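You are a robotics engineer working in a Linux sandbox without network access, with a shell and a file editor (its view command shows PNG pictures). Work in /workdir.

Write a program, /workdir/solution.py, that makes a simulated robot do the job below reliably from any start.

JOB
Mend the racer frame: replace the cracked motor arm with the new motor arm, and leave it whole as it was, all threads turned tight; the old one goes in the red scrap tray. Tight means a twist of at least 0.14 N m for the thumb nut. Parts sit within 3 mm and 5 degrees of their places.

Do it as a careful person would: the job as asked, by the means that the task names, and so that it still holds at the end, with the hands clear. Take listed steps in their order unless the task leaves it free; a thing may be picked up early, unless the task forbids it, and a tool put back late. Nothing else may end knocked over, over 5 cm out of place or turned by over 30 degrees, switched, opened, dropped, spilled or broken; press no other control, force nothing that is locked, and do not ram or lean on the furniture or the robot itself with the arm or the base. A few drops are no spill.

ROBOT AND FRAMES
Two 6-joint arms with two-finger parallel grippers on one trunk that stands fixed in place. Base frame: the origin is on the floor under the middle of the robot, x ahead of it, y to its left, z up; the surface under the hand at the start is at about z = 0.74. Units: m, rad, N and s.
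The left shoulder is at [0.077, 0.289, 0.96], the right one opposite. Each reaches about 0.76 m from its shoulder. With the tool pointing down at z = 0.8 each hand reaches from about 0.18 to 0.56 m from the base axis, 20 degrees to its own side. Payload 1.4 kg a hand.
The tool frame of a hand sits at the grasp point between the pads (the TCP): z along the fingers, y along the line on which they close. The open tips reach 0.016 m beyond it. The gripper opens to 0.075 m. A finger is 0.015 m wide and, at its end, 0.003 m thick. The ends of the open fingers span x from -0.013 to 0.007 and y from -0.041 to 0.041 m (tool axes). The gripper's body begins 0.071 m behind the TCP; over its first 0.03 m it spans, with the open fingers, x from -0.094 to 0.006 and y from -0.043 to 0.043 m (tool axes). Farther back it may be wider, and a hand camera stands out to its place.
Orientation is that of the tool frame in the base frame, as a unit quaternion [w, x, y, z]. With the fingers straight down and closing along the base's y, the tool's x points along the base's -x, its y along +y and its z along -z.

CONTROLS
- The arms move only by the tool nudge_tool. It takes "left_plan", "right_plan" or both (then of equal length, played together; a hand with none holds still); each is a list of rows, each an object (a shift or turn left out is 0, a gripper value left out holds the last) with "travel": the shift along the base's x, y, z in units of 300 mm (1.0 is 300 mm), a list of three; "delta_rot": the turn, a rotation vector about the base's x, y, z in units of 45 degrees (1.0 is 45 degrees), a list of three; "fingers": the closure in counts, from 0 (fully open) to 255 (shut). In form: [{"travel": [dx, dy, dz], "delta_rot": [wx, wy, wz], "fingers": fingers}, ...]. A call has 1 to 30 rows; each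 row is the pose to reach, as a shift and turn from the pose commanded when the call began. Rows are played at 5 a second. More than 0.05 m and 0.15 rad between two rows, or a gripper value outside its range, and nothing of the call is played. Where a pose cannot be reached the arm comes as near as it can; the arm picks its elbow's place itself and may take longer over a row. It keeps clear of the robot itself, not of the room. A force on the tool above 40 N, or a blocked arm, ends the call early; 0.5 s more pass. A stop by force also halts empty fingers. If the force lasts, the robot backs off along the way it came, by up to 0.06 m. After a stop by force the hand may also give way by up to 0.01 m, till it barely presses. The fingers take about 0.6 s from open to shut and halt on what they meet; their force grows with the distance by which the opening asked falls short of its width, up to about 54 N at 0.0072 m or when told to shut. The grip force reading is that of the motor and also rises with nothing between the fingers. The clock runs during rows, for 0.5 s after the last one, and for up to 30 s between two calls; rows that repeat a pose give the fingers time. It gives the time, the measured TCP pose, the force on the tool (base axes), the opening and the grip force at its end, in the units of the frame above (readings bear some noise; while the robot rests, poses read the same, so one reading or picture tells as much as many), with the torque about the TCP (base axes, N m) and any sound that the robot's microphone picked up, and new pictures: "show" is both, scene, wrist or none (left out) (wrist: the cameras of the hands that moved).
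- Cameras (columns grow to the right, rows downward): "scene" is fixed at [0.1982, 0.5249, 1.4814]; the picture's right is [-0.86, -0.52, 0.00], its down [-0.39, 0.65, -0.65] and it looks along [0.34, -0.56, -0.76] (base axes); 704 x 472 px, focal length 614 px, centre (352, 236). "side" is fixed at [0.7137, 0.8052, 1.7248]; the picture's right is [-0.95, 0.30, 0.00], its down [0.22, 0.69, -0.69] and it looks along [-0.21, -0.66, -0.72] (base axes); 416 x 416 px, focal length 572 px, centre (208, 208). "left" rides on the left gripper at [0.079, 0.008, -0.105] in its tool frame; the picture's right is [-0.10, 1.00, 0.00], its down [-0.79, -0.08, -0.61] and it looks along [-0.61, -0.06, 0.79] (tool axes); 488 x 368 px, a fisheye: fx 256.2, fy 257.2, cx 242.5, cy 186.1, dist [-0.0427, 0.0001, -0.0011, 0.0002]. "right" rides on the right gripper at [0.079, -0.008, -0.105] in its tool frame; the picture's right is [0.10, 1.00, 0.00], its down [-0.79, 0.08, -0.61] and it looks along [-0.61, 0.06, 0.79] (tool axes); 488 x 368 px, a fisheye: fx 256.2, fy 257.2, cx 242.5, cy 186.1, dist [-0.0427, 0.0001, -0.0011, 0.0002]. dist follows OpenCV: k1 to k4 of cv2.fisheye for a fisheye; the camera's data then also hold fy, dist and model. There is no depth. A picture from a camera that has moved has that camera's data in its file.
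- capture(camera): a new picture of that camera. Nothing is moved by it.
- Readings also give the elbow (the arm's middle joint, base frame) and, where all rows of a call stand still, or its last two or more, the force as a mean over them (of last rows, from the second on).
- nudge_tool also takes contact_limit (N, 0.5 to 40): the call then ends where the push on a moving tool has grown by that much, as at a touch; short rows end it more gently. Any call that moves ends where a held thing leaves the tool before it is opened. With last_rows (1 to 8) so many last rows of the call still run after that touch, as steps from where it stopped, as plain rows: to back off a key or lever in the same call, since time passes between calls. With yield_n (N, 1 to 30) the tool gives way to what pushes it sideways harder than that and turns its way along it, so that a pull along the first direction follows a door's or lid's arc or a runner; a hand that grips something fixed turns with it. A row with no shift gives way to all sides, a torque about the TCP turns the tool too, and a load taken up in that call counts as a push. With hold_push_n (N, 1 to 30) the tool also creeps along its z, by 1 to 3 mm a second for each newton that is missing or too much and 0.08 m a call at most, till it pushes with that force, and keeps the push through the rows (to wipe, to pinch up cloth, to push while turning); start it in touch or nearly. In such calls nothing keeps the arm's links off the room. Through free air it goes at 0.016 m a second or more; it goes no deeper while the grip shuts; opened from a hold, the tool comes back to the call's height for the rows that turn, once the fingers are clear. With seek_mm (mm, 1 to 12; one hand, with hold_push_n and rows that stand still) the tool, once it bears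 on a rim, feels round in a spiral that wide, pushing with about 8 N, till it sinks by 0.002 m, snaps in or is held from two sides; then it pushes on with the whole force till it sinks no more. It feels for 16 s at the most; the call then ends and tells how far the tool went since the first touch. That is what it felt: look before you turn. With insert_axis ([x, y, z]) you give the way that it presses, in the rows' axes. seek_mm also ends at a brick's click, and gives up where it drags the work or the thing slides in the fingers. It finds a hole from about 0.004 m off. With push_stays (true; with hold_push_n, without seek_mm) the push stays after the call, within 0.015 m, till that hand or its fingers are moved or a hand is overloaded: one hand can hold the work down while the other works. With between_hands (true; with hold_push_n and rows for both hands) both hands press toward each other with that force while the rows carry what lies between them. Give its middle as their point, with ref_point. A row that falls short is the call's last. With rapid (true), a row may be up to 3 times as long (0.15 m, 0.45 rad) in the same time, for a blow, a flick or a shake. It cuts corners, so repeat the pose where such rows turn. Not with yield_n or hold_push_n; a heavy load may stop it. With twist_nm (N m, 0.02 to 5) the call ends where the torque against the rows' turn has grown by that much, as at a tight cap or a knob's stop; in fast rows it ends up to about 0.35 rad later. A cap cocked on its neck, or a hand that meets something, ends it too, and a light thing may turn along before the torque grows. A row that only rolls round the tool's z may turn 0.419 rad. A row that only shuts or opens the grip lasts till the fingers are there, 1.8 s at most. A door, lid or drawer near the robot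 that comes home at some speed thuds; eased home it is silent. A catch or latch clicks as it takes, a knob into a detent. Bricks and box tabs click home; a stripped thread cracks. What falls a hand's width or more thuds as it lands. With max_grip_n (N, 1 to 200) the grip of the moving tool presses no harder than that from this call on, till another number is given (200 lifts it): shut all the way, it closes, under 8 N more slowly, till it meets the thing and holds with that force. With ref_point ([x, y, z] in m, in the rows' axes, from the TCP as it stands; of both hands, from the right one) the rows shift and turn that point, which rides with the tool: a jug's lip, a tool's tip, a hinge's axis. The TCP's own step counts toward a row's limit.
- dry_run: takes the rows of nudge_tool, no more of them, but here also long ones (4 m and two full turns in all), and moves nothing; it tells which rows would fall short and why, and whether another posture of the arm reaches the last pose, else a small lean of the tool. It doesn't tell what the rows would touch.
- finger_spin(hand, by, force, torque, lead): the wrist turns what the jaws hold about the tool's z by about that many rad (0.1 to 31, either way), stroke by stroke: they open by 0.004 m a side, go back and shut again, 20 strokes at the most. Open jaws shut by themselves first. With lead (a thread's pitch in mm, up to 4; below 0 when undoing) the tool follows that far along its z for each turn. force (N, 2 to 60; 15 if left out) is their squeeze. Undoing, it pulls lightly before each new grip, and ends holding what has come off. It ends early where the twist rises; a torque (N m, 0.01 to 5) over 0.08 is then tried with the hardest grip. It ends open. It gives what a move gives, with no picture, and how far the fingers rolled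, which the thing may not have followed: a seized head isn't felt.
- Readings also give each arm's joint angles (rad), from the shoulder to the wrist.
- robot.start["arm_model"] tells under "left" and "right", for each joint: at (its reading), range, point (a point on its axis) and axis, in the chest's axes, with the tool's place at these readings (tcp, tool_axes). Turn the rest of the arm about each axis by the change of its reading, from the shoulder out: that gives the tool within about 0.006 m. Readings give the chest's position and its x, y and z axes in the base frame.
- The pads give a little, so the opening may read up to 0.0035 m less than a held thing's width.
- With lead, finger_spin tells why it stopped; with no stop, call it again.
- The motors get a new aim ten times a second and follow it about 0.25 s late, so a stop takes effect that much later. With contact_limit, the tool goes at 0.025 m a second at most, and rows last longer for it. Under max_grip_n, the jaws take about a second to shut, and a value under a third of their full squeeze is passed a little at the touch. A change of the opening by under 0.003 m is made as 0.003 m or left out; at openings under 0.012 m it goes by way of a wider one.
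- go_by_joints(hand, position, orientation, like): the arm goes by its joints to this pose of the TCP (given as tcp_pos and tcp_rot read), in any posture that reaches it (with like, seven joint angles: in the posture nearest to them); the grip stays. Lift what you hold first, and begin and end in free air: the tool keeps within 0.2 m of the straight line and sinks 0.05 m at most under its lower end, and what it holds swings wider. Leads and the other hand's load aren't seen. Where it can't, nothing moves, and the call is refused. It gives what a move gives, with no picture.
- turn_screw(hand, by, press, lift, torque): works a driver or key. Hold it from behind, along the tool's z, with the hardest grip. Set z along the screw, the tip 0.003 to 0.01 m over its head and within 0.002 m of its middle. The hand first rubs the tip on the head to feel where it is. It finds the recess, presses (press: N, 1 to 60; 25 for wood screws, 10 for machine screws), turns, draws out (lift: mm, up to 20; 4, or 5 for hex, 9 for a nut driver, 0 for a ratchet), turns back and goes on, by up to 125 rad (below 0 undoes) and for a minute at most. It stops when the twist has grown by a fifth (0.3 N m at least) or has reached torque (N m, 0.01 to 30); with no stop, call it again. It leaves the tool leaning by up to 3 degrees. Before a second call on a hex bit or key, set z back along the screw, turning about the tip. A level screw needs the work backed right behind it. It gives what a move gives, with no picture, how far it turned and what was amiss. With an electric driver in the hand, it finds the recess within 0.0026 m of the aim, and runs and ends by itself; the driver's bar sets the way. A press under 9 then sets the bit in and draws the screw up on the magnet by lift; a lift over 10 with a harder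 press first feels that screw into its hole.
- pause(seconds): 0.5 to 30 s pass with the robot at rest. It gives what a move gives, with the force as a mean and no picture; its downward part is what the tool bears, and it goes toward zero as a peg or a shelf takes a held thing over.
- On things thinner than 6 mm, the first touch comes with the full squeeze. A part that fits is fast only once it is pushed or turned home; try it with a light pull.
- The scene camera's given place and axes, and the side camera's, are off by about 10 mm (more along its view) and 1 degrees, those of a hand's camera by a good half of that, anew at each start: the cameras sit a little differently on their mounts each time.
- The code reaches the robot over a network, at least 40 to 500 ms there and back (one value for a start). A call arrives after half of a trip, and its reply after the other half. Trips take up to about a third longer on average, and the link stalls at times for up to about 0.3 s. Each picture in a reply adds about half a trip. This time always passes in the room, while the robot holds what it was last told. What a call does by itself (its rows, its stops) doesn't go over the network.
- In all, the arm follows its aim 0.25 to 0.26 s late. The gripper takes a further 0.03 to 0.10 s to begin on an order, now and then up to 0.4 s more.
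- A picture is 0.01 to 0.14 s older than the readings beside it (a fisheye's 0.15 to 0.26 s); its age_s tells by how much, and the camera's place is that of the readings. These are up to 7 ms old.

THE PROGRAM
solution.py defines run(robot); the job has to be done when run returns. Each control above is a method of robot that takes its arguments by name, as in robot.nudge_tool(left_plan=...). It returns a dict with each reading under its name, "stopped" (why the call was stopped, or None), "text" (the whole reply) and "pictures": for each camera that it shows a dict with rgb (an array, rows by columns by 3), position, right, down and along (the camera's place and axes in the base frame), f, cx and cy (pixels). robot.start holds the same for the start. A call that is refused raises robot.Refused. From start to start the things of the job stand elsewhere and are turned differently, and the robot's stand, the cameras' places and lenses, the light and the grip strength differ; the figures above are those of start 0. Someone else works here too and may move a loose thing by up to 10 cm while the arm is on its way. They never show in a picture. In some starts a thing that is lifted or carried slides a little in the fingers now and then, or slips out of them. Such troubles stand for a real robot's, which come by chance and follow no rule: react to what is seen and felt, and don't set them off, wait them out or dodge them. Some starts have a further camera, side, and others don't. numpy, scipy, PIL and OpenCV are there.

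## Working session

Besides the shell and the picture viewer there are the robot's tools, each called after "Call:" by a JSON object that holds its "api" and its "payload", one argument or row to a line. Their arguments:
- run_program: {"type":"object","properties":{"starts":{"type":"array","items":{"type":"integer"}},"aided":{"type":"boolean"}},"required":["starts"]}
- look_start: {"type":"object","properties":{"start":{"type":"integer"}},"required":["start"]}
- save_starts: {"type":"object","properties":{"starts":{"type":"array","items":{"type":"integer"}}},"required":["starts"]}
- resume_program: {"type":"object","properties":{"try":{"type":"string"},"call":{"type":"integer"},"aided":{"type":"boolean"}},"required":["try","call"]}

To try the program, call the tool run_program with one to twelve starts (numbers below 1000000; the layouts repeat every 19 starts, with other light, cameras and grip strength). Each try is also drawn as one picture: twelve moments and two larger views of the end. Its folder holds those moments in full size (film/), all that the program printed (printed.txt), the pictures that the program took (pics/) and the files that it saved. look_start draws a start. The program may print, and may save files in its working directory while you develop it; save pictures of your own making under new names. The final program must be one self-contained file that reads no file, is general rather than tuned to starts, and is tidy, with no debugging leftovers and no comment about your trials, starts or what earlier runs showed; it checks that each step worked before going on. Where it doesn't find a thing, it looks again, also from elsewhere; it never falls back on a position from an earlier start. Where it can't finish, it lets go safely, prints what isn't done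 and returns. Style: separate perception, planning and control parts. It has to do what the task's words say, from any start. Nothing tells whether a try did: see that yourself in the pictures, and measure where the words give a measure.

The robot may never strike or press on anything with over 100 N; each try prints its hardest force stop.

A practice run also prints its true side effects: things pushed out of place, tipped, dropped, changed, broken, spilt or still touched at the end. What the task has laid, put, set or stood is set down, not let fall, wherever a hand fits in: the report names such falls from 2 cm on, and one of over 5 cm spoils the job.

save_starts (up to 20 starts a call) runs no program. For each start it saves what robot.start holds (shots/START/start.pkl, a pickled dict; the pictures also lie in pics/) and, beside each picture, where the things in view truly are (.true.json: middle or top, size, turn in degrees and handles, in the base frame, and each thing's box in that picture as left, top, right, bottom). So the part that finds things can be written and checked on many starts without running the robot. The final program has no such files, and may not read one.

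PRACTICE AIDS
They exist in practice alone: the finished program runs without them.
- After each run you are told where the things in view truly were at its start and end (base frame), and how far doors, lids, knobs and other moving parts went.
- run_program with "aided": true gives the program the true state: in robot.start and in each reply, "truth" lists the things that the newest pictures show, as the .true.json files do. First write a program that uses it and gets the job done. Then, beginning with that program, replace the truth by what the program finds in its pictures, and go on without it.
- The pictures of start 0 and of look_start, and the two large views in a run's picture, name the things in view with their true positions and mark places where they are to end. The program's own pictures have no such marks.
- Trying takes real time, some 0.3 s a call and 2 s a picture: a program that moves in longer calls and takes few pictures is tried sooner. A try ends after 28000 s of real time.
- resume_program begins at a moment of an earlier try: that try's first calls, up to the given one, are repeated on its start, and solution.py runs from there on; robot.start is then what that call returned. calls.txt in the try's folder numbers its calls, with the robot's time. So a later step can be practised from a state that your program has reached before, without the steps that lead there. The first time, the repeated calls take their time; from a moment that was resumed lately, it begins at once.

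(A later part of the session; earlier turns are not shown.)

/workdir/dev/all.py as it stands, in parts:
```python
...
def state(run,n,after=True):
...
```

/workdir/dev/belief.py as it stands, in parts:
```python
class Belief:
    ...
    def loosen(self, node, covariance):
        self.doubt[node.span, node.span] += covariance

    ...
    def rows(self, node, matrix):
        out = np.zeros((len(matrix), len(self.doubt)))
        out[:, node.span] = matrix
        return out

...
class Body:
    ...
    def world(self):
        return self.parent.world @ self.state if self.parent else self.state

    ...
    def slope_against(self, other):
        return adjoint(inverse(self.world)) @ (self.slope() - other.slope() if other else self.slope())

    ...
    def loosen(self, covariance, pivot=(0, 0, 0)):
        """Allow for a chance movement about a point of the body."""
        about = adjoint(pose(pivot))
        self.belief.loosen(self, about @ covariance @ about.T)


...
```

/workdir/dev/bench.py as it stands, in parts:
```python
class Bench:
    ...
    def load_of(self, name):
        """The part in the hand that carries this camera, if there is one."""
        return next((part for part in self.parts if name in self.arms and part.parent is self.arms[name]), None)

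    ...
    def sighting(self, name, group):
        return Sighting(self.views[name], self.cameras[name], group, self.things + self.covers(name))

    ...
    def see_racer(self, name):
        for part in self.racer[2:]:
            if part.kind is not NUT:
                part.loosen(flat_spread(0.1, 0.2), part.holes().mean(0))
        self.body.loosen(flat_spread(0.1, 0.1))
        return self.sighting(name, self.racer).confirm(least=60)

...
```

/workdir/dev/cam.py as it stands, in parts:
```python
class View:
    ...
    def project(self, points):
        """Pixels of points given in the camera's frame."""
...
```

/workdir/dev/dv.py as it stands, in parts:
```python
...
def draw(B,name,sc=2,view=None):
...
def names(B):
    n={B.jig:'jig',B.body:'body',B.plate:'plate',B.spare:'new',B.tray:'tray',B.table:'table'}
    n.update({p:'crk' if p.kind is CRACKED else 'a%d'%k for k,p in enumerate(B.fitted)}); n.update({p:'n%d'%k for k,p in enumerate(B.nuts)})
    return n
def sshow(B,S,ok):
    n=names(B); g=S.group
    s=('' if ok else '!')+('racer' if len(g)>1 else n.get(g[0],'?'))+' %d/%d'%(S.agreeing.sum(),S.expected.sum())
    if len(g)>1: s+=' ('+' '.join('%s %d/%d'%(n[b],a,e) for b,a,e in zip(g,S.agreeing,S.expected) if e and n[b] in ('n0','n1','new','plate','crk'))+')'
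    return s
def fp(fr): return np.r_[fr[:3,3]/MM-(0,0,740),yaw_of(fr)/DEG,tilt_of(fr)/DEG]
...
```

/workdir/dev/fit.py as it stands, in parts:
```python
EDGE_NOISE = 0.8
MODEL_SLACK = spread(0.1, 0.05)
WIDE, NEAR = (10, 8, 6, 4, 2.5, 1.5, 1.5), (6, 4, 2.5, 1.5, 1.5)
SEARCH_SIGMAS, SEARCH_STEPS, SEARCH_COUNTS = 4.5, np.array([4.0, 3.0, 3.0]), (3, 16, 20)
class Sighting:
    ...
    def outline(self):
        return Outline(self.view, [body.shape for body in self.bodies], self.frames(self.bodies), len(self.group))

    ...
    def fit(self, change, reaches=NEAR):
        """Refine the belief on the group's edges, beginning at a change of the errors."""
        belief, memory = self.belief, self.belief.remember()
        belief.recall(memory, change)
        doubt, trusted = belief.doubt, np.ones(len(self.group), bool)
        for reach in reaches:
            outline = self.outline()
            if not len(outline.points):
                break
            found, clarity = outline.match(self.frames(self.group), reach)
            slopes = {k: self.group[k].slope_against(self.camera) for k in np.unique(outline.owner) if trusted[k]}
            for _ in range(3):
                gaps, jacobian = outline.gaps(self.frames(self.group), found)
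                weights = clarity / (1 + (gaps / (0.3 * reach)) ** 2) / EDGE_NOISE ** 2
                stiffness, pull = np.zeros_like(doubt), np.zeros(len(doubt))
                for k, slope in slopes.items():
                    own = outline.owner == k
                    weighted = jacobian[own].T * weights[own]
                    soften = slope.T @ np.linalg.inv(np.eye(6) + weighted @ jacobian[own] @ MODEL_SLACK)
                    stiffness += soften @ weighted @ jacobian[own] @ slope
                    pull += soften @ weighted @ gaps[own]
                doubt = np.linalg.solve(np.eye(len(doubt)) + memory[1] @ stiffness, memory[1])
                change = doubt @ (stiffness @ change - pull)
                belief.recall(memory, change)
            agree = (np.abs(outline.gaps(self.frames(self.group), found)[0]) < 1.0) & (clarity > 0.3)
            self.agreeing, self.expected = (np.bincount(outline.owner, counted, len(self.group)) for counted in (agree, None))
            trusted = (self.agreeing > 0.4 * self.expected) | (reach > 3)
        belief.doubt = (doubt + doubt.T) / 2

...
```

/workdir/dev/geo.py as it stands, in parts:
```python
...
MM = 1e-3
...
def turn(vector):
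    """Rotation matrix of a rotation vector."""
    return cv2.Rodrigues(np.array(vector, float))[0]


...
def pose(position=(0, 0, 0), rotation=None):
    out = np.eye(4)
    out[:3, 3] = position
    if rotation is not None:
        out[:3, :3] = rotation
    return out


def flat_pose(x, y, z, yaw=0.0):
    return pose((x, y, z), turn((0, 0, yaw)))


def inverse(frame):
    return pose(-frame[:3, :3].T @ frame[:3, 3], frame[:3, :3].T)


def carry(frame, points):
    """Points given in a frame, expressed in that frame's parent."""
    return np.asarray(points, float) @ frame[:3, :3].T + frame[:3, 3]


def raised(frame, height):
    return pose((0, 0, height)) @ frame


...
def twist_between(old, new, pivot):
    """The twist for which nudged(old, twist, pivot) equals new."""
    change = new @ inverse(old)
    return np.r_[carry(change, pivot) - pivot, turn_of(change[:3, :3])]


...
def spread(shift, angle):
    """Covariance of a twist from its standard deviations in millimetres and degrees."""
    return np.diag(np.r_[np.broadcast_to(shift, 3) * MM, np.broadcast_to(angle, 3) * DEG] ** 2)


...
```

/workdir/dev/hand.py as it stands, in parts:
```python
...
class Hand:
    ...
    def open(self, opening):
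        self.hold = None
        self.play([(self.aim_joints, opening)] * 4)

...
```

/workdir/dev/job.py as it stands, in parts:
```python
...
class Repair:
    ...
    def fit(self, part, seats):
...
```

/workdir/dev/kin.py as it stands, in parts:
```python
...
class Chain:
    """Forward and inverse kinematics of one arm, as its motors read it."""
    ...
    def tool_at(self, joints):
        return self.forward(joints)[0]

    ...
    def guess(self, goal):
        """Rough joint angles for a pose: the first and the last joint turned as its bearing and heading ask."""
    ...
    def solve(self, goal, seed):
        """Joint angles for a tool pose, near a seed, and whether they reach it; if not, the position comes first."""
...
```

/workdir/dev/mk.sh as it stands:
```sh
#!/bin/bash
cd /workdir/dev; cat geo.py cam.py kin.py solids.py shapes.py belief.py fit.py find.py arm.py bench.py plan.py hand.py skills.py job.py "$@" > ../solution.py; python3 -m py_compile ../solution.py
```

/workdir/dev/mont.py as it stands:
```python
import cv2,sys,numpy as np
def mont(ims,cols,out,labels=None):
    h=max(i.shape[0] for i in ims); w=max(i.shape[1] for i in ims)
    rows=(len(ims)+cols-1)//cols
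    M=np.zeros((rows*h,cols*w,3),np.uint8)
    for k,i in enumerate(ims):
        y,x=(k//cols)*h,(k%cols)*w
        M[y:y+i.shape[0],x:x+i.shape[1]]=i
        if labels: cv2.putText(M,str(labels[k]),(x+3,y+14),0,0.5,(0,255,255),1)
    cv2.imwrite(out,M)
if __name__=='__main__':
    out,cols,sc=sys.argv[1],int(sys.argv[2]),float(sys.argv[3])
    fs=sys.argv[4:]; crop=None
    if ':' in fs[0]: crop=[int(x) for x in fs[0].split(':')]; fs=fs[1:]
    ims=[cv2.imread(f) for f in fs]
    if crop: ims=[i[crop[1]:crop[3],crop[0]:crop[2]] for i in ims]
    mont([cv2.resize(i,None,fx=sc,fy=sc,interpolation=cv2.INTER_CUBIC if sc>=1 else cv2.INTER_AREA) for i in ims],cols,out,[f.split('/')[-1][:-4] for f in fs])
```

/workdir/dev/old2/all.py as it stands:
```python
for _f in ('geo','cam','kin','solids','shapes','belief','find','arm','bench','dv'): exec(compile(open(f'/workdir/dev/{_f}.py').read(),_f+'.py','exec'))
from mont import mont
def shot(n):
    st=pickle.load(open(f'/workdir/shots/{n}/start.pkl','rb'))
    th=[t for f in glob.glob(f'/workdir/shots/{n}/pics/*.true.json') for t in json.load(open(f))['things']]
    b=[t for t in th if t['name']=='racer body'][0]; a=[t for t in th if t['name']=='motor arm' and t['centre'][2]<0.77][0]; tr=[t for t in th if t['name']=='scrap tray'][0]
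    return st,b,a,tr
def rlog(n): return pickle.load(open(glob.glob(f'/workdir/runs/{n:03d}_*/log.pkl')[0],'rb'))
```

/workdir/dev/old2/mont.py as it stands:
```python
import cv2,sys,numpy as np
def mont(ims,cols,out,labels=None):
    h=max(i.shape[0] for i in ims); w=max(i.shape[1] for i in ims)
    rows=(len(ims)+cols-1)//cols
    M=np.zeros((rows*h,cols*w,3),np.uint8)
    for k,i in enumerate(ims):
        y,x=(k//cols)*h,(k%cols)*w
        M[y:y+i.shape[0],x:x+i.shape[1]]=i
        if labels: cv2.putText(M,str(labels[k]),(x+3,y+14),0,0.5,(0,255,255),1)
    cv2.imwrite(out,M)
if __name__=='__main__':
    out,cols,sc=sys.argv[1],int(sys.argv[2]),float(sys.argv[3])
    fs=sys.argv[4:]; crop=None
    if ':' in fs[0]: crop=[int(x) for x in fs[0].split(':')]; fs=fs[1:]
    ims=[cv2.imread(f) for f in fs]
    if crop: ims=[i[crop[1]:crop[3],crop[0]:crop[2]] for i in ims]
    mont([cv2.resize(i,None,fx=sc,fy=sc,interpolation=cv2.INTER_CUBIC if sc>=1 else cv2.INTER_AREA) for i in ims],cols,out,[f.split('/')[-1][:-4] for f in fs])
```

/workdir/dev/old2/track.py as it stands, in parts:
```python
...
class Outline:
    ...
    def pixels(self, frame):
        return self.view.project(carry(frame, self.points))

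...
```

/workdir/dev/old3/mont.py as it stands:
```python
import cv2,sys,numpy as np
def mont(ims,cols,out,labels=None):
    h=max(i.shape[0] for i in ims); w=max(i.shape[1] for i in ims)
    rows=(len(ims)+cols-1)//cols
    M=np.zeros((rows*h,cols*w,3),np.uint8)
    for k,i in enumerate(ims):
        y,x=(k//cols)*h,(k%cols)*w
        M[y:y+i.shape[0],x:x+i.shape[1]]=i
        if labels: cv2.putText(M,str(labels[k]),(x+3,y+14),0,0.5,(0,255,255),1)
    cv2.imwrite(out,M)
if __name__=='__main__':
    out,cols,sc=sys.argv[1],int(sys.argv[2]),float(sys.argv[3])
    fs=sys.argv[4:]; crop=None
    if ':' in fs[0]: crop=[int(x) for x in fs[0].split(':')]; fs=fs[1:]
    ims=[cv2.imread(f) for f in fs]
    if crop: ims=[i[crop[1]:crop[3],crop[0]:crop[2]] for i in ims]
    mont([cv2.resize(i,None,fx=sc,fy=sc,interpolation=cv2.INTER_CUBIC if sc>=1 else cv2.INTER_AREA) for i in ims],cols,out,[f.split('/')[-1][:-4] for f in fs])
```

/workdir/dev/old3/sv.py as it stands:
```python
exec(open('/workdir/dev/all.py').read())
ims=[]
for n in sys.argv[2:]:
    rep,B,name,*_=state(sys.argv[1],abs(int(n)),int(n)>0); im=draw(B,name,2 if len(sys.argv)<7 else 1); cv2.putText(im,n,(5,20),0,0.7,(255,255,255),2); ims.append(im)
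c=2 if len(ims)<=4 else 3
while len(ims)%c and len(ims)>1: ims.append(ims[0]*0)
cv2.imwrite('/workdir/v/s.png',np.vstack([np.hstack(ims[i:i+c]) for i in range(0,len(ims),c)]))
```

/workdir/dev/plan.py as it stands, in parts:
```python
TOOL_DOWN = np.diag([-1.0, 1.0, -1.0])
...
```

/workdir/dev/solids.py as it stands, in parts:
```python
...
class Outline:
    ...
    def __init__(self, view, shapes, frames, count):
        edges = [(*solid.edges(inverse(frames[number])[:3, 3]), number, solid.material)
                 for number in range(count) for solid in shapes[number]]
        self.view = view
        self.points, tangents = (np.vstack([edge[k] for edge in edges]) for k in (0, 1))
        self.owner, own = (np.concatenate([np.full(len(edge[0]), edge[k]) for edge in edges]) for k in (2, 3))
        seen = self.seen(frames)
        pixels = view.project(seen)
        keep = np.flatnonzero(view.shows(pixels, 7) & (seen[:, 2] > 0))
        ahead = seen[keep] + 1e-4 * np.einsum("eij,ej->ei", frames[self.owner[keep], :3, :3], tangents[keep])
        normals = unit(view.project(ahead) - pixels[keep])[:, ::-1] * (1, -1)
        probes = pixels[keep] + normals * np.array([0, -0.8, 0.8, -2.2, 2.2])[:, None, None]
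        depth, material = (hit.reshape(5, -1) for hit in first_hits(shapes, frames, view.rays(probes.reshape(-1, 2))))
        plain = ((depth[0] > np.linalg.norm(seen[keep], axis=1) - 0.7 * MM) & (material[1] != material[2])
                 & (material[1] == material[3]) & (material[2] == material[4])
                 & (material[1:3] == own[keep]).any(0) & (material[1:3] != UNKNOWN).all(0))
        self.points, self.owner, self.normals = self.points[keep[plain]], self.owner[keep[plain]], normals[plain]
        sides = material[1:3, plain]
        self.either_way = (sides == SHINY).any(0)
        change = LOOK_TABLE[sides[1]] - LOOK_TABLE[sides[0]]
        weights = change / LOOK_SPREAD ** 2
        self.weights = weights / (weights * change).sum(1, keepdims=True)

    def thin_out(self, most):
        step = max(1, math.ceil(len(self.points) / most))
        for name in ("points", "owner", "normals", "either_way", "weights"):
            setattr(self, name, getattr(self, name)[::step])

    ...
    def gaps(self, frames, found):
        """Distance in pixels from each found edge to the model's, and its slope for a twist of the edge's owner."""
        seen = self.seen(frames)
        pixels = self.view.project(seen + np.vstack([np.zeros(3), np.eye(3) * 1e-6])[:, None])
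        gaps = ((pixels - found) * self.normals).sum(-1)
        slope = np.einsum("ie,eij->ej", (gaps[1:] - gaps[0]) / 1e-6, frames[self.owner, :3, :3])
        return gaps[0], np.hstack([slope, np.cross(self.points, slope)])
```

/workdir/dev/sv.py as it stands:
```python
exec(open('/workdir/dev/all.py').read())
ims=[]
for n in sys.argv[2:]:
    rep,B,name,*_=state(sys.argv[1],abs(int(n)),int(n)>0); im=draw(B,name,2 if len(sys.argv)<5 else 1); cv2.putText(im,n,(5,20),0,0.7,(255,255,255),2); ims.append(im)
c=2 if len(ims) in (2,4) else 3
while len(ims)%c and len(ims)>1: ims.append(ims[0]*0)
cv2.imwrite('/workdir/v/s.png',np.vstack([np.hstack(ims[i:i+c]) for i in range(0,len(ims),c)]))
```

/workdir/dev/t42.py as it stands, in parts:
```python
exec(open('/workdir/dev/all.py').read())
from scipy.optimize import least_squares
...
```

```bash
cd /workdir/runs/014_start3; cut -c1-250 dbg.txt | awk '/STEP 3/{p=1} p' | sed -n 1,95p
```

```text
[112] ==== STEP 3 taking the clamp plate off
    hold ('left', 0, 10)
[112] -- rest
[112] -- close_in
[113] ok  tip [491.3 155.5  83.   -0.7] w47.8 F[0.7 0.4 0.9] racer 806/876 (crk 76/95 plate 163/170) | clamp true [481 149  39] y-90 t0 err [ 5.5 10.7  0. ]
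[114] ok  tip [486.  159.   60.8  -0.6] w47.8 F[0.4 0.  1.7] racer 692/780 (crk 91/112 plate 156/160) | clamp true [481 149  39] y-90 t0 err [ 5.6 10.7  0. ]
[115] ok  tip [485.7 159.1  36.1  -0.6] w47.8 F[ 0.1  0.9 -0.5] racer 558/637 (crk 93/111 plate 132/144) | clamp true [481 149  39] y-90 t0 err [ 5.4 10.7  0. ]
[116] ok  tip [487.4 158.7  36.   -0.5] w47.8 F[-0.5 -0.9 -1.1] racer 555/629 (crk 97/113 plate 131/144) | clamp true [481 149  39] y-90 t0 err [ 5.3 10.6  0. ]
[117] -- take_hold
[117] -- draw_out
[117] ok  tip [487.6 159.6  36.2  -0.4] w29.1 F[-0.5  0.  -0.3] plate 82/90 racer 459/538 (crk 93/112) held [ 1.1 -0.5 29.6  0.1  0.6] | clamp true [481 149  39] y-90 t0 err [ 5.3 10.7  0.6]
[118] racer lift -0.0 [([0.48, 0.15, 0.763], 0)]
[118] ok  tip [487.1 159.7  36.2  -0.4] w29.1 F[ 0.1 -0.7 -0.2] plate 81/91 racer 461/533 (crk 97/112) held [ 1.  -0.4 29.8  0.1  0.5] | clamp true [481 149  39] y-90 t0 err [ 4.8 10.8  0.8]
[119] racer lift -0.1 [([0.48, 0.15, 0.763], 0)]
[119] ok  tip [486.1 160.   36.7  -0.3] w29.1 F[ 0.2 -0.3 -1.3] plate 82/88 racer 451/542 (crk 94/112) held [ 0.2 -0.  30.3  0.1  0.9] | clamp true [480 149  40] y-90 t0 err [ 4.9 11.1  0.3]
[120] racer lift -0.0 [([0.48, 0.15, 0.763], 0)]
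[120] ok  tip [485.8 160.1  39.9  -0.3] w29.1 F[ 1.8 -0.5 -1.4] plate 90/101 racer 466/539 (crk 90/110) held [ 0.1  0.  33.5  0.1  0.9] | clamp true [479 149  43] y-90 t0 err [ 5.6 11.1  0.5]
[121] racer lift -0.0 [([0.48, 0.15, 0.763], 0)]
[121] ok  tip [487.2 159.7  46.   -0.2] w29.1 F[ 1.5 -0.3 -0.9] plate 93/100 racer 518/578 (crk 93/109) held [ 1.6 -0.5 39.6  0.1  0.4] | clamp true [481 149  49] y-90 t0 err [ 4.9 10.8  0.6]
[122] racer lift 0.1 [([0.48, 0.15, 0.763], 0)]
[122] ok  tip [486.8 159.8  48.7  -0.3] w29.1 F[ 1.5  0.3 -0.4] plate 89/97 racer 520/578 (crk 89/104) held [ 1.2 -0.4 42.4  0.   0.4] | clamp true [480 149  52] y-90 t0 err [ 5.5 10.9  0.4]
[123] ok  tip [484.  160.8  60.7  -0.3] w29.1 F[-0.1  0.4 -1.1] plate 96/102 racer 528/596 (crk 83/106) held [-1.9  0.6 54.3  0.   1. ] | clamp true [478 150  63] y-90 t1 err [ 4.7 10.9  1.3]
[123] -- park
    parking [384. 324.   0.   0.   0.]
[125] -- set_down
[126] ok  tip [381.4 328.6  87.6  -0.2] w29.1 F[ 1.8 -0.8 -1.1] plate 104/111 racer 427/561 (crk 79/111) held [-105.   167.4   81.2    0.2    0.3] | clamp true [379 313  85] y-90 t0 err [ 1.2 15.7  6.2]
[127] ok  tip [379.8 327.3  17.9   0.5] w29.1 F[ 0.2 -0.8  0.7] plate 103/110 racer 226/338 (crk 47/69) held [-106.5  165.9   11.5    0.9    0.7] | clamp true [380 310  15] y-90 t0 err [-1.3 17.3  6.5]
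[128] ok  tip [382.1 326.5  13.2   0.3] w29.1 F[-1.7  0.8  4.6] plate 99/112 racer 230/326 (crk 48/65) held [-104.   165.     6.8    0.9    0.4] | clamp true [384 308  10] y-90 t0 err [-3.  18.6  6.8]
[128] -- let_go
[130] ok  tip [382.3 324.8  39.6   0.1] w48.1 F[ 0.1 -0.5 -0.5] racer 386/442 (crk 93/105) plate 192/206 | clamp true [383 308  10] y-90 t0 err [-0.5 16.8  0. ]
[130] ==== STEP 4 putting the cracked arm in the scrap tray
    hold ('right', 180, 20)
[130] -- rest
[131] -- close_in
[132] ok  tip [436.  112.3  66.   45.7] w34.6 F[-1.9 -2.8 -0.3] racer 730/955 (crk 110/115) | crack true [431 100  40] y-134 t0 err [ 2.5 11.7  0.5]
[133] ok  tip [438.  113.7  41.1  45.8] w34.6 F[0.8 1.  1.5] racer 605/751 (crk 97/100) | crack true [431 100  40] y-134 t0 err [ 2.9 11.   0.5]
[134] ok  tip [438.8 113.7  26.6  45.8] w34.6 F[ 1.8  0.1 -0.1] racer 535/601 (crk 88/91) | crack true [431 100  40] y-134 t0 err [ 3.  10.2  0.5]
[135] ok  tip [439.  114.7  24.9  46. ] w34.6 F[ 2.4  2.9 -0.1] racer 548/584 (crk 89/90) | crack true [431 100  40] y-134 t0 err [3.1 9.8 0.5]
[136] -- take_hold
[136] -- draw_out
[136] ok  tip [438.3 113.8  23.3  45.9] w15.1 F[-1.6 -1.2  0.9] crk 85/87 racer 458/484 () held [  -1.1   -1.1   22.6 -134.     0.4] | crack true [431 100  41] y-134 t0 err [ 3.1  9.5 -0.4]
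[137] racer lift -0.0 [([0.48, 0.149, 0.763], 0)]
[137] ok  tip [437.8 113.2  24.2  46. ] w15.1 F[-0.6 -0.8 -0.4] crk 83/87 racer 488/511 () held [  -1.3   -1.2   23.4 -134.2    0.5] | crack true [431 100  42] y-134 t0 err [ 2.6  9.  -0.5]
[138] racer lift -0.0 [([0.48, 0.149, 0.763], 0)]
[138] ok  tip [437.8 113.3  24.6  46. ] w15.1 F[-0.5  0.  -1.1] crk 81/86 racer 491/518 () held [  -1.2   -0.9   23.9 -134.1    0.5] | crack true [431 100  42] y-134 t0 err [ 2.6  9.  -0. ]
[139] racer lift 0.1 [([0.48, 0.149, 0.763], 0)]
[139] ok  tip [438.  113.2  26.4  46.2] w15.1 F[-0.8  0.  -0.3] crk 82/86 racer 497/530 () held [  -1.2   -0.8   25.6 -133.8    0.5] | crack true [431 100  44] y-134 t0 err [ 2.8  9.  -0.3]
[140] racer lift 0.2 [([0.48, 0.149, 0.763], 0)]
[140] ok  tip [437.5 112.6  28.4  46.1] w15.1 F[ 2.2  2.  -0.7] crk 84/87 racer 526/558 () held [  -1.6   -1.1   27.9 -133.7    0.4] | crack true [430  99  46] y-134 t0 err [ 3.2  9.4 -0.2]
[141] racer lift 0.6 [([0.48, 0.149, 0.763], 0)]
[141] ok  tip [434.9 109.9  30.1  46. ] w15.1 F[-2.9 -2.5 -0.1] crk 85/91 racer 488/525 () held [  -4.1   -3.8   28.5 -133.7    1.3] | crack true [428  96  49] y-134 t1 err [ 2.8  9.9 -1.5]
[142] racer lift -0.3 [([0.48, 0.149, 0.763], 0)]
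[142] ok  tip [437.6 112.9  34.5  46. ] w15.1 F[-2.7 -3.8 -1.2] crk 85/87 racer 578/618 () held [  -1.4   -0.9   34.  -133.8    0.4] | crack true [430  99  52] y-134 t0 err [ 3.3  9.6 -0.1]
[143] ok  tip [435.7 110.7  47.4  46. ] w15.1 F[0.5 1.5 0. ] crk 94/98 racer 578/640 () held [  -3.1   -3.3   46.4 -134.     0.9] | crack true [429  97  65] y-134 t1 err [ 2.6  9.5 -0. ]
[143] -- set_down
[144] ok  tip [463.  -93.   78.8  89.5] w15.1 F[ 2.6  1.8 -0.2] crk 95/117 racer 77/133 () tray 183/210 held [ -17.4 -189.4   77.4  -90.2    1.2] | crack true [ 460 -103   95] y-90 t1 err [3.  4.2 1.3]
[145] ok  tip [472.1 -88.5  14.9  89.1] w15.1 F[-1.1 -0.1 -0.5] !crk 65/121 crk 71/120 !racer 0/0 () tray 147/149 held [  -7.5 -184.1   17.7  -90.8    2. ] | crack true [ 469 -102   32] y-91 t0 err [3.2 7.6 0.8]
[146] ok  tip [471.4 -89.6   7.8  89.7] w15.1 F[-0.7 -0.4  2. ] !crk 59/121 !crk 62/119 !racer 0/0 () tray 125/129 held [  -9.1 -185.2    9.1  -90.1    0.9] | crack true [ 469 -104   25] y-90 t1 err [2.7 8.8 0.7]
[147] ok  tip [472.  -95.7   7.6  89.1] w15.1 F[-0.8 -0.5  4.2] !crk 62/121 crk 68/119 !racer 0/0 () tray 167/174 held [  -8.5 -191.6    6.7  -90.5    1. ] | crack true [ 469 -104   25] y-90 t1 err [ 3.1  2.9 -0.2]
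[147] -- let_go
[149] ok  tip [467.5 -96.8  22.9  88.7] w34.1 F[-1.4  0.2 -0.7] !racer 0/0 () crk 79/123 | crack true [ 473 -105   21] y-88 t0 err [1.6 4.4 0.5]
[149] ==== STEP 5 fitting the new arm
    hold ('left', 180, 10)
[149] -- rest
[150] -- close_in
[151] ok  tip [515.8 347.2  81.4  74.6] w34.1 F[-3.2  0.5 -0.1] racer 66/71 () new 148/149 | motor true [515 344  17] y-107 t0 err [ 0.6 14.2  0.5]
[152] ok  tip [515.8 360.8  16.2  72.6] w34.1 F[-1.8  0.   0.9] racer 96/104 () new 155/167 | motor true [515 344  17] y-107 t0 err [-0.3 14.2  0.5]
[153] ok  tip [516.6 361.8   2.5  72.9] w34.1 F[ 0.7 -0.3  2.5] racer 93/101 () new 145/156 | motor true [515 344  17] y-107 t0 err [-0.5 14.3  0.5]
[154] ok  tip [516.6 361.8   2.4  72.9] w34.1 F[ 0.1 -0.5  3. ] racer 93/101 () new 143/157 | motor true [515 344  17] y-107 t0 err [-0.5 14.3  0.5]
[155] ok  tip [516.5 361.8   2.4  72.9] w34.1 F[ 0.8 -0.4  2.3] racer 93/101 () new 142/157 | motor true [515 344  17] y-107 t0 err [-0.5 14.2  0.5]
[156] ok  tip [516.5 361.9   2.4  72.9] w34.1 F[ 1.5 -0.8  2.1] racer 93/101 () new 142/157 | motor true [515 344  17] y-107 t0 err [-0.5 14.3  0.5]
[157] ok  tip [516.6 361.8   2.3  72.9] w34.1 F[ 1.  -0.8  1.9] racer 93/101 () new 144/157 | motor true [515 344  17] y-107 t0 err [-0.5 14.2  0.5]
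[158] ok  tip [516.6 361.9   2.3  72.9] w34.1 F[ 0.4 -0.4  3. ] racer 93/101 () new 146/157 | motor true [515 344  17] y-107 t0 err [-0.5 14.2  0.5]
[159] ok  tip [516.6 361.9   2.5  73. ] w34.1 F[-0.1 -2.2  1.2] racer 93/101 () new 146/156 | motor true [515 344  17] y-107 t0 err [-0.5 14.3  0.5]
[160] -- take_hold
[161] ok  tip [512.3 365.6  12.5  72.9] w15.1 F[ 0.2  0.1 -0.7] new 94/109 racer 88/97 () held [  49.5  265.6   10.3 -107.     0.9] | motor true [511 344  27] y-107 t1 err [-0.7 14.3  0.6]
[161] -- insert
[162] ok  tip [433.6 119.2  77.7  44.9] w14.8 F[ 0.9 -0.1 -0.9] new 71/78 racer 814/868 () held [  -4.6    3.4   75.7 -134.8    0.7] | motor true [426 104  92] y-135 t0 err [2.5 9.7 1.3]
[163] ok  tip [438.  117.2  41.5  44.8] w14.8 F[ 1.5 -0.1 -0.5] new 74/88 racer 635/670 () held [  -0.2    1.1   39.6 -134.9    0.2] | motor true [431 101  56] y-135 t0 err [ 1.7 10.8  1.2]
[164] ok  tip [435.3 118.1  31.6  44.8] w14.8 F[-1.1  0.5 -0.8] new 64/74 racer 530/564 () held [  -2.7    1.8   29.8 -135.     0.2] | motor true [428 103  47] y-135 t0 err [2.  9.7 0.5]
[165] ok  tip [436.5 117.5  32.5  44.8] w14.8 F[-1.5  0.  -1.2] new 68/78 racer 546/592 () held [  -1.4    1.1   30.8 -135.1    0.2] | motor true [429 102  47] y-135 t0 err [ 2.2 10.2  1.5]
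[166] ok  tip [441.7 114.6  36.7  44.8] w14.8 F[-1.6  0.4  0. ] new 67/79 racer 605/650 () held [   3.7   -1.9   35.4 -135.1    0.5] | motor true [434  99  51] y-135 t1 err [ 2.1 10.3  1.8]
[167] ok  tip [436.9 116.5  32.1  45. ] w14.8 F[-1.2  0.9 -1.1] new 74/84 racer 569/603 () held [  -1.3    0.1   30.6 -134.9    0.2] | motor true [430 101  47] y-135 t0 err [ 1.6 10.1  1.3]
[168] ok  tip [436.5 116.7  31.6  44.7] w14.8 F[0.2 0.4 0.2] new 73/83 racer 553/589 () held [  -1.5    0.1   30.1 -135.1    0.3] | motor true [429 101  46] y-135 t0 err [ 2.2 10.3  1.9]
[169] ok  tip [437.8 116.8  32.7  44.8] w14.8 F[-0.6  0.3 -0.7] new 72/85 racer 557/609 () held [  -0.3    0.2   31.3 -135.     0.2] | motor true [430 101  47] y-135 t1 err [ 2.5 10.4  2. ]
[170] ok  tip [439.  116.6  31.5  44.8] w14.8 F[ 1.3 -0.7 -0.9] new 72/81 racer 555/605 () held [   0.9   -0.    30.6 -135.1    0.1] | motor true [431 101  46] y-135 t1 err [ 2.5 10.2  1.9]
[171] ok  tip [438.6 116.4  30.9  44.8] w14.8 F[0.9 0.  0.1] new 74/82 racer 568/602 () held [   0.5   -0.4   29.9 -135.1    0.1] | motor true [431 101  45] y-135 t1 err [ 2.1 10.   2.4]
[172] ok  tip [437.7 116.4  28.9  44.9] w14.8 F[-1.5  1.1  0.1] new 74/83 racer 551/588 () held [  -0.6   -0.3   27.7 -134.9    0.2] | motor true [430 101  43] y-135 t1 err [ 2.3 10.   2.4]
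[173] ok  tip [438.7 115.9  28.2  44.9] w14.8 F[-0.9  0.7  0.9] new 75/83 racer 553/583 () held [   0.3   -0.8   27.1 -134.9    0.2] | motor true [431 100  42] y-135 t1 err [ 2.2 10.5  2.8]
[174] ok  tip [438.5 116.   27.   44.9] w14.8 F[-0.3 -0.2  3.1] new 75/86 racer 527/556 () held [   0.1   -0.8   26.  -135.     0.2] | motor true [431 100  41] y-135 t1 err [ 2.  10.6  2.6]
[175] ok  tip [438.5 115.9  27.   44.9] w14.8 F[-0.7 -1.5  3.4] new 75/86 racer 523/554 () held [   0.1   -0.9   25.9 -135.     0.3] | motor true [431 100  41] y-135 t1 err [ 2.  10.6  2.6]
[176] ok  tip [438.5 115.8  27.   44.9] w14.8 F[-1.1  0.4  3.7] new 74/85 racer 516/552 () held [   0.1   -1.    25.9 -135.1    0.3] | motor true [431 100  41] y-135 t1 err [ 2.1 10.5  2.7]
[177] ok  tip [438.5 115.8  26.7  44.8] w14.8 F[-2.1 -0.5  4.5] new 76/88 racer 504/548 () held [   0.1   -1.    25.4 -135.2    0.3] | motor true [431 100  41] y-135 t1 err [ 2.1 10.5  2.3]
[178] ok  tip [438.6 115.9  26.1  44.9] w14.8 F[-1.1  0.1  4.8] new 78/89 racer 528/558 () held [   0.1   -0.9   24.7 -135.2    0.5] | motor true [431 100  41] y-135 t0 err [ 2.2 10.6  1.8]
[179] ok  tip [438.6 115.8  25.9  44.9] w14.8 F[-0.6  0.7  7.8] new 82/96 racer 537/566 () held [   0.2   -0.9   24.4 -135.2    0.6] | motor true [431 100  40] y-135 t0 err [ 2.3 10.5  2.6]
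```

```bash
cd /workdir/dev; cat > zv.py <<'E'
exec(open('/workdir/dev/all.py').read())
# zv.py run n:part ... zoom on a part
ims=[]
for a in sys.argv[2:]:
    n,p=a.split(':'); rep,B,name,*_=state(sys.argv[1],abs(int(n)),int(n)>0); part={v:k for k,v in names(B).items()}[p]
    sc=7; im=draw(B,name,sc); c=B.views[name].project(carry(inverse(B.cameras[name].world)@part.world,(0,0,0.008)))
    x,y=(c*sc).astype(int); h=45*sc; im=cv2.copyMakeBorder(im,h,h,h,h,0)[y:y+2*h,x:x+2*h].copy(); cv2.putText(im,a,(5,20),0,0.7,(255,255,255),2); ims.append(im)
c=2 if len(ims) in (2,4) else 3
while len(ims)%c and len(ims)>1: ims.append(ims[0]*0)
cv2.imwrite('/workdir/v/s.png',np.vstack([np.hstack(ims[i:i+c]) for i in range(0,len(ims),c)]))
E
python3 zv.py 014_start3 44:n0 46:n0 52:n0 54:n0
```

```text
(no output)
```

View /workdir/v/s.png

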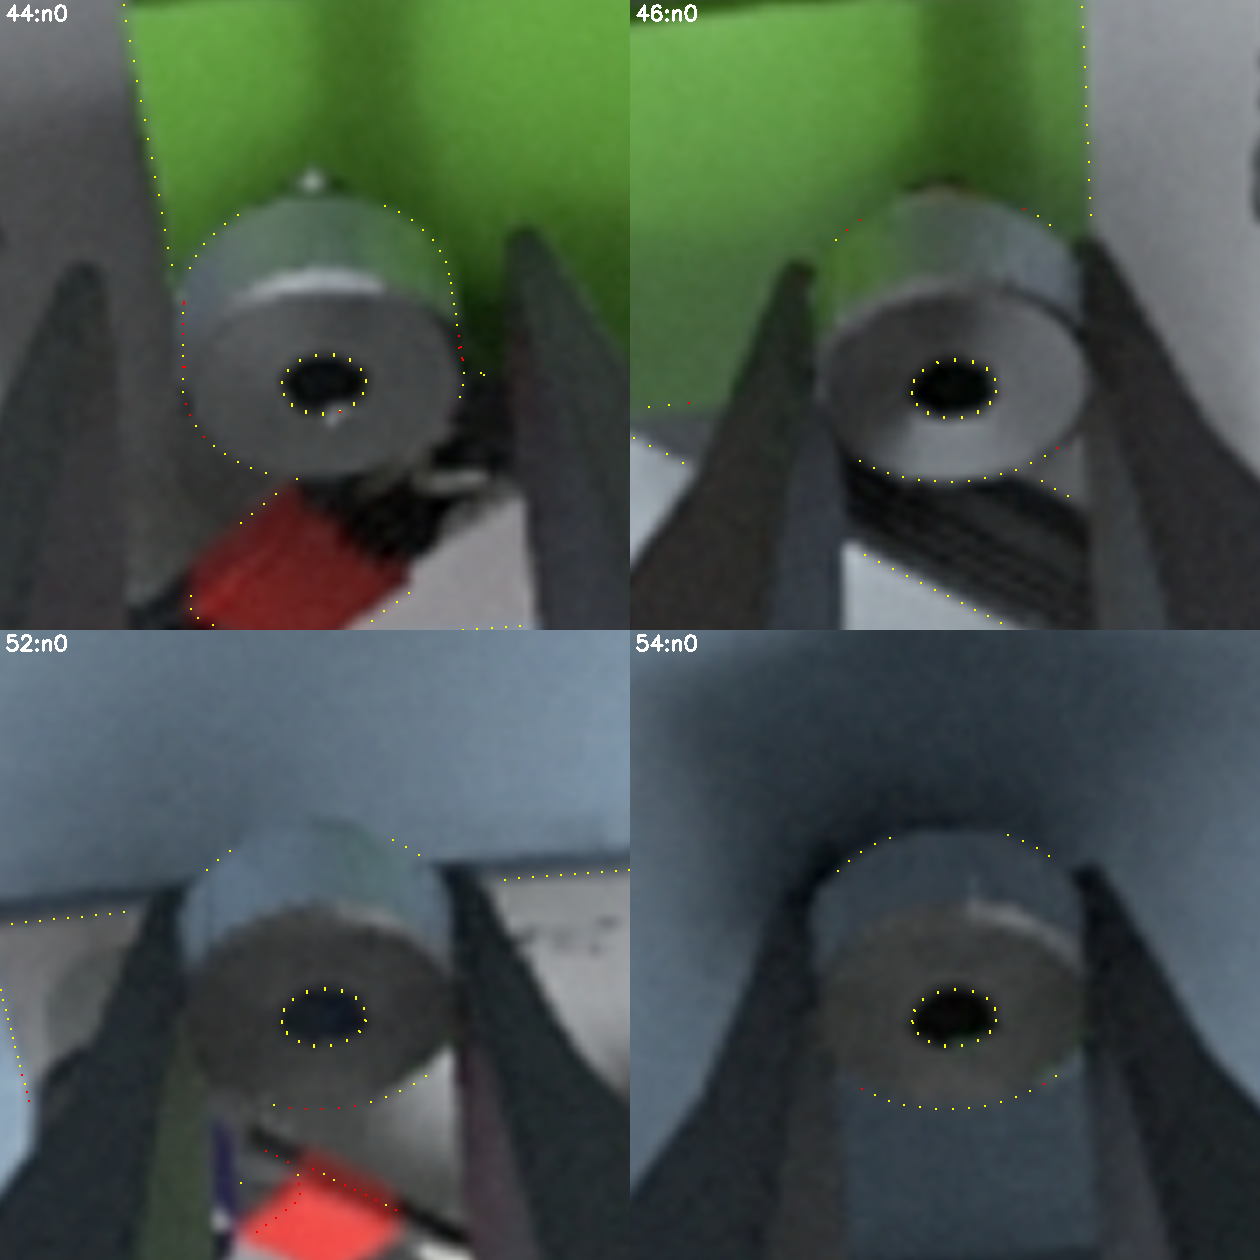

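```bash
cd /workdir/dev; cat > t43.py <<'E'
exec(open('/workdir/dev/all.py').read())
from scipy.optimize import least_squares
D=pickle.load(open('looks.pkl','rb'))
for run,jig,side in (('014_start3',(0.48,0.15),'left'),('014_start4',(0.53,0.15),'left'),('014_start7',(0.53,0.05),'left'),('014_start3',(0.48,0.15),'right')):
    d=D[run]; last=None; rows=[]
    C=Chain.__new__(Chain); C.__dict__.update(d['chain'][side])
    for r in d['rows']:
        if r['good']<420 or r['side']!=side or r['q'][2]<0.6 or abs(r['F']).max()>3: continue
        if last is not None and np.abs(r['q']-last).max()<0.03: continue
        last=r['q']; rows.append(r)
    def res(p):
        o=[]
        for r in rows:
            M=C.tool_at(r['q']+p[:6]); W=flat_pose(*jig,0.74)@r['cam']@inverse(rows[-1]['mount']@pose(p[6:9],turn(p[9:12])))
            o.append(twist_between(M,W,M[:3,3])/U*(1,1,1,4,4,4))
        return np.r_[np.ravel(o),p[:6]/0.04,p[6:9]/0.001,p[9:12]/0.005]
    s=least_squares(res,np.zeros(12)); print(run,side,len(rows),s.x[:6]*1000)
    sg=1 if side=='left' else -1
    for z in (0.77,0.85):
      for y in (0.0,0.15,0.3):
        o=[]
        for x in (0.3,0.38,0.45,0.52):
            g=pose((x,y*sg,z),TOOL_DOWN); q,ok=C.solve(g,C.guess(g)); o.append((C.tool_at(q+s.x[:6])[:3,3]-g[:3,3])/MM)
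        print('  z',z,'y',y*sg,*[np.round(e).astype(int) for e in o])
E
python3 t43.py; python3 - <<'E'
import json,glob
for t in json.load(open(glob.glob('/workdir/shots/3/pics/*scene.true.json')[0]))['things']: print({k:v for k,v in t.items() if k!='box'})
E
```

```text
014_start3 left 40 [19.5 -8.3 10.1 -7.3 48.   9.8]
  z 0.77 y 0.0 [0 1 0] [-1  0  0] [-1 -2  0] [-42  23  -4]
  z 0.77 y 0.15 [0 2 0] [0 1 0] [0 0 1] [ 0 -2  1]
  z 0.77 y 0.3 [-1  3  0] [-1  1  1] [0 0 1] [ 0 -1  1]
  z 0.85 y 0.0 [ 0  1 -1] [-1  0  0] [ 14 -12  -3] [-35  18 -14]
  z 0.85 y 0.15 [ 0  2 -1] [0 1 0] [0 0 0] [18 -8 -3]
  z 0.85 y 0.3 [-1  3  0] [-1  1  0] [0 0 1] [ 0 -1  1]
014_start4 left 10 [ 13.3  -9.8  11.8 -11.9  27.7 -32.6]
  z 0.77 y 0.0 [0 1 0] [0 0 1] [ 0 -1  1] [-41  24  -3]
  z 0.77 y 0.15 [0 2 0] [0 1 1] [0 0 1] [ 1 -1  1]
  z 0.77 y 0.3 [0 3 0] [0 2 1] [0 1 1] [1 0 2]
  z 0.85 y 0.0 [0 1 0] [0 0 0] [ 0 -1  1] [-27  15 -13]
  z 0.85 y 0.15 [ 0  2 -1] [0 1 0] [0 0 1] [ 1 -1  1]
  z 0.85 y 0.3 [0 3 0] [0 2 0] [0 1 1] [1 0 1]
014_start7 left 5 [ 11.8 -52.5  83.2 -72.7   9.8  16. ]
  z 0.77 y 0.0 [-5  1  2] [-3 -3  3] [ 2 -7  4] [-36  15   1]
  z 0.77 y 0.15 [-8  2 -1] [-6 -1  1] [-3 -3  2] [ 4 -6  4]
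  z 0.77 y 0.3 [-9 -2 -2] [-7 -3  0] [-3 -4  2] [ 2 -5  3]
  z 0.85 y 0.0 [-5  1 -1] [-3 -3  1] [ 3 -8  4] [-21   7  -9]
  z 0.85 y 0.15 [-7  1 -4] [-6 -1 -2] [-2 -3  1] [ 5 -7  4]
  z 0.85 y 0.3 [-8 -2 -6] [-6 -3 -3] [-3 -4  0] [ 3 -5  3]
014_start3 right 5 [  7.1 -57.2 113.8 -78.   -4.3 -18.6]
  z 0.77 y -0.0 [-12  -9  -2] [-10  -4  -1] [-3  2  0] [-39 -19  -4]
  z 0.77 y -0.15 [-18  -7  -3] [-16  -4  -2] [-11  -1  -2] [-2  3 -1]
  z 0.77 y -0.3 [-20   1  -4] [-17   2  -3] [-13   3  -2] [-5  3 -1]
  z 0.85 y -0.0 [-11  -8  -5] [-8 -3 -3] [ 1  5 -4] [-36 -17 -15]
  z 0.85 y -0.15 [-16  -6  -9] [-14  -3  -6] [-10   0  -4] [ 2  4 -4]
  z 0.85 y -0.3 [-17   2 -11] [-15   2  -7] [-11   3  -5] [-3  3 -2]
{'name': 'motor arm', 'centre': [0.529, 0.101, 0.78], 'size': [0.115, 0.03, 0.035], 'yaw': -45.0, 'tilt': 0, 'foot_top_z': [0.763, 0.798]}
{'name': 'motor arm', 'centre': [0.529, 0.199, 0.78], 'size': [0.115, 0.03, 0.035], 'yaw': 45.0, 'tilt': 0, 'foot_top_z': [0.763, 0.798]}
{'name': 'motor arm', 'centre': [0.431, 0.199, 0.78], 'size': [0.115, 0.03, 0.035], 'yaw': 135.0, 'tilt': 0, 'foot_top_z': [0.763, 0.798]}
{'name': 'motor arm', 'centre': [0.515, 0.344, 0.757], 'size': [0.115, 0.03, 0.035], 'yaw': -107.0, 'tilt': 0, 'foot_top_z': [0.74, 0.775]}
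{'name': 'clamp plate', 'centre': [0.48, 0.15, 0.779], 'size': [0.044, 0.13, 0.02], 'yaw': -90.0, 'tilt': 0, 'foot_top_z': [0.769, 0.789]}
{'name': 'thumb nut', 'centre': [0.428, 0.15, 0.781], 'size': [0.022, 0.022, 0.016], 'yaw': -90.0, 'tilt': 0, 'foot_top_z': [0.773, 0.789]}
{'name': 'thumb nut', 'centre': [0.532, 0.15, 0.781], 'size': [0.022, 0.022, 0.016], 'yaw': -90.0, 'tilt': 0, 'foot_top_z': [0.773, 0.789]}
{'name': 'cracked motor arm', 'centre': [0.431, 0.101, 0.78], 'size': [0.115, 0.03, 0.035], 'yaw': -135.0, 'tilt': 0, 'foot_top_z': [0.763, 0.798]}
{'name': 'red scrap tray', 'top': [0.47, -0.1, 0.744], 'size': [0.176, 0.116], 'yaw': -90.0}
{'name': 'receiver box', 'centre': [0.265, 0.17, 0.755], 'size': [0.1, 0.055, 0.03], 'yaw': -96.0, 'tilt': 0, 'foot_top_z': [0.74, 0.77]}
{'name': 'racer body', 'centre': [0.48, 0.15, 0.763], 'size': [0.082, 0.13, 0.034], 'yaw': -90.0, 'tilt': 0, 'foot_top_z': [0.746, 0.78]}
{'name': 'scrap tray', 'centre': [0.47, -0.1, 0.754], 'size': [0.19, 0.13, 0.028], 'yaw': -90.0, 'tilt': 0, 'foot_top_z': [0.74, 0.768]}
```

```bash
cd /workdir/dev; mkdir -p old4; cp geo.py cam.py kin.py solids.py shapes.py belief.py fit.py find.py arm.py bench.py plan.py hand.py skills.py job.py dv.py dbg.py old4/
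python3 - <<'E'
import re
def sub(f,a,b,n=1):
    s=open(f).read(); assert s.count(a)>=1,(f,a); open(f,'w').write(s.replace(a,b) if n==0 else s.replace(a,b,n))
sub('solids.py','''        sides = material[1:3, plain]
''','''        sides = material[1:3, plain]
        self.outward = np.where(sides[0] == own[keep[plain]], 1.0, -1.0)
''')
sub('solids.py','("points", "owner", "normals", "either_way", "weights")','("points", "owner", "normals", "outward", "either_way", "weights")')
sub('solids.py','''        """Distance in pixels from each found edge to the model's, and its slope for a twist of the edge's owner."""''','''        """Distance in pixels from each found edge to the model's, and its slope for a twist and a swelling of its owner."""''')
sub('solids.py','np.hstack([slope, np.cross(self.points, slope)])','np.column_stack([slope, np.cross(self.points, slope), self.outward])')
sub('fit.py','MODEL_SLACK = spread(0.1, 0.05)\n','''# How far a picture may belie a model: by a twist, and by showing it swollen by some pixels.
MODEL_SLACK = np.diag([*np.diag(spread(0.1, 0.05)), 1.0])
''')
sub('fit.py','slopes = {k: self.group[k].slope_against(self.camera) for k in np.unique(outline.owner) if trusted[k]}','''slopes = {k: np.pad(self.group[k].slope_against(self.camera), ((0, 1), (0, 0)))
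                      for k in np.unique(outline.owner) if trusted[k]}''')
sub('fit.py','np.eye(6) + weighted','np.eye(7) + weighted')
E
cat > t44.py <<'E'
exec(open('/workdir/dev/all.py').read())
for sb in (1e-6,1.0):
  MODEL_SLACK[6,6]=sb; print('bias var',sb)
  for n in (46,47,117,118,136,137,174,176,178,179):
    rep,B,name,t,_,truth=state('014_start3',n); load=B.load_of(name)
    load.loosen(spread(3,0.5),np.array(load.kind.spot)*MM); B.belief.loosen(B.arms[name],np.diag(np.r_[np.zeros(9),np.full(6,0.005)**2]))
    S=B.sighting(name,[load]); S.fit(np.zeros(len(B.belief.doubt))); B.see_racer(name)
    C=load.slope_against(B.body); sd=np.sqrt(np.diag(C@B.belief.doubt@C.T))/U
    print('  ',n,sshow(B,S,1),fp(inverse(B.body.world)@raised(load.world,0.74)),'sd',sd,'tip',fp(B.arms[name].world@pose((0,0,0.016),TOOL_DOWN))[2])
E
python3 t44.py
```

```text
bias var 1e-06
   46 n0 50/50 [-52.   -0.2  39.2   0.4   1.6] sd [0.3 1.2 1.  0.9 0.8 0.8] tip 44.21725669438035
   47 n0 49/49 [-52.7   0.1  39.8   0.7   1.7] sd [0.3 1.1 1.  0.8 0.8 0.8] tip 44.711114421627485
   117 plate 80/92 [ 1.2 -0.4 29.7  0.1  0.7] sd [0.2 0.2 0.3 0.8 0.3 0.2] tip 36.12478449041441
   118 plate 81/91 [ 1.  -0.4 30.   0.1  0.4] sd [0.2 0.2 0.3 0.7 0.3 0.2] tip 36.1681935012175
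   136 crk 86/89 [  -1.    -1.1   22.6 -134.1    0.4] sd [0.3 1.  0.6 0.3 0.3 0.5] tip 23.304218692391828
   137 crk 86/89 [  -1.2   -1.    22.5 -134.3    0.8] sd [0.3 1.  0.6 0.3 0.3 0.5] tip 24.074935960810762
   174 new 75/86 [   0.1   -0.8   26.1 -135.     0.3] sd [0.3 0.5 1.3 0.4 0.6 0.3] tip 27.06153907847124
   176 new 76/87 [   0.    -1.1   26.2 -135.1    0.4] sd [0.3 0.6 1.3 0.4 0.6 0.3] tip 27.169930586032592
   178 new 80/91 [   0.1   -1.    24.8 -135.2    0.6] sd [0.3 0.6 0.7 0.4 0.4 0.3] tip 26.186193806637903
   179 new 82/94 [   0.2   -0.9   24.4 -135.3    0.7] sd [0.3 0.6 0.5 0.4 0.4 0.3] tip 25.911020977154976
bias var 1.0
   46 n0 50/50 [-52.   -0.1  39.    0.5   1.7] sd [0.3 1.5 1.4 0.9 0.8 0.8] tip 44.04171621860087
   47 n0 49/49 [-52.6   0.4  39.4   0.7   1.7] sd [0.3 1.4 1.3 0.8 0.8 0.8] tip 44.695328423596266
   117 plate 79/89 [ 1.3 -0.4 29.3  0.1  0.7] sd [0.5 0.2 1.  0.8 0.3 0.2] tip 36.08842929608488
   118 plate 80/90 [ 0.6 -0.3 30.8  0.2  0.4] sd [0.5 0.2 0.9 0.8 0.3 0.2] tip 36.12790284797802
   136 crk 83/86 [  -1.1   -0.9   22.6 -134.     0.4] sd [0.5 1.  1.2 0.3 0.5 0.5] tip 23.4903951311353
   137 crk 86/89 [  -1.2   -0.9   22.5 -134.2    0.8] sd [0.5 1.  0.6 0.3 0.3 0.5] tip 24.202842609608865
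   174 new 78/90 [  -0.1   -0.9   25.1 -135.1    0.4] sd [0.5 0.5 0.8 0.4 0.5 0.3] tip 27.070305146647456
   176 new 75/86 [  -0.1   -1.3   26.3 -135.1    0.3] sd [0.5 0.6 1.5 0.4 0.6 0.3] tip 27.35803239986251
   178 new 78/90 [   0.1   -1.    24.7 -135.2    0.6] sd [0.5 0.6 0.8 0.4 0.4 0.3] tip 26.210689034793063
   179 new 82/94 [   0.2   -0.8   24.2 -135.3    0.6] sd [0.4 0.6 0.6 0.4 0.4 0.3] tip 25.90531035616027
```

```bash
cd /workdir/dev; cp old4/solids.py old4/fit.py .; python3 sv.py 014_start3 178 136
```

```text
(no output)
```

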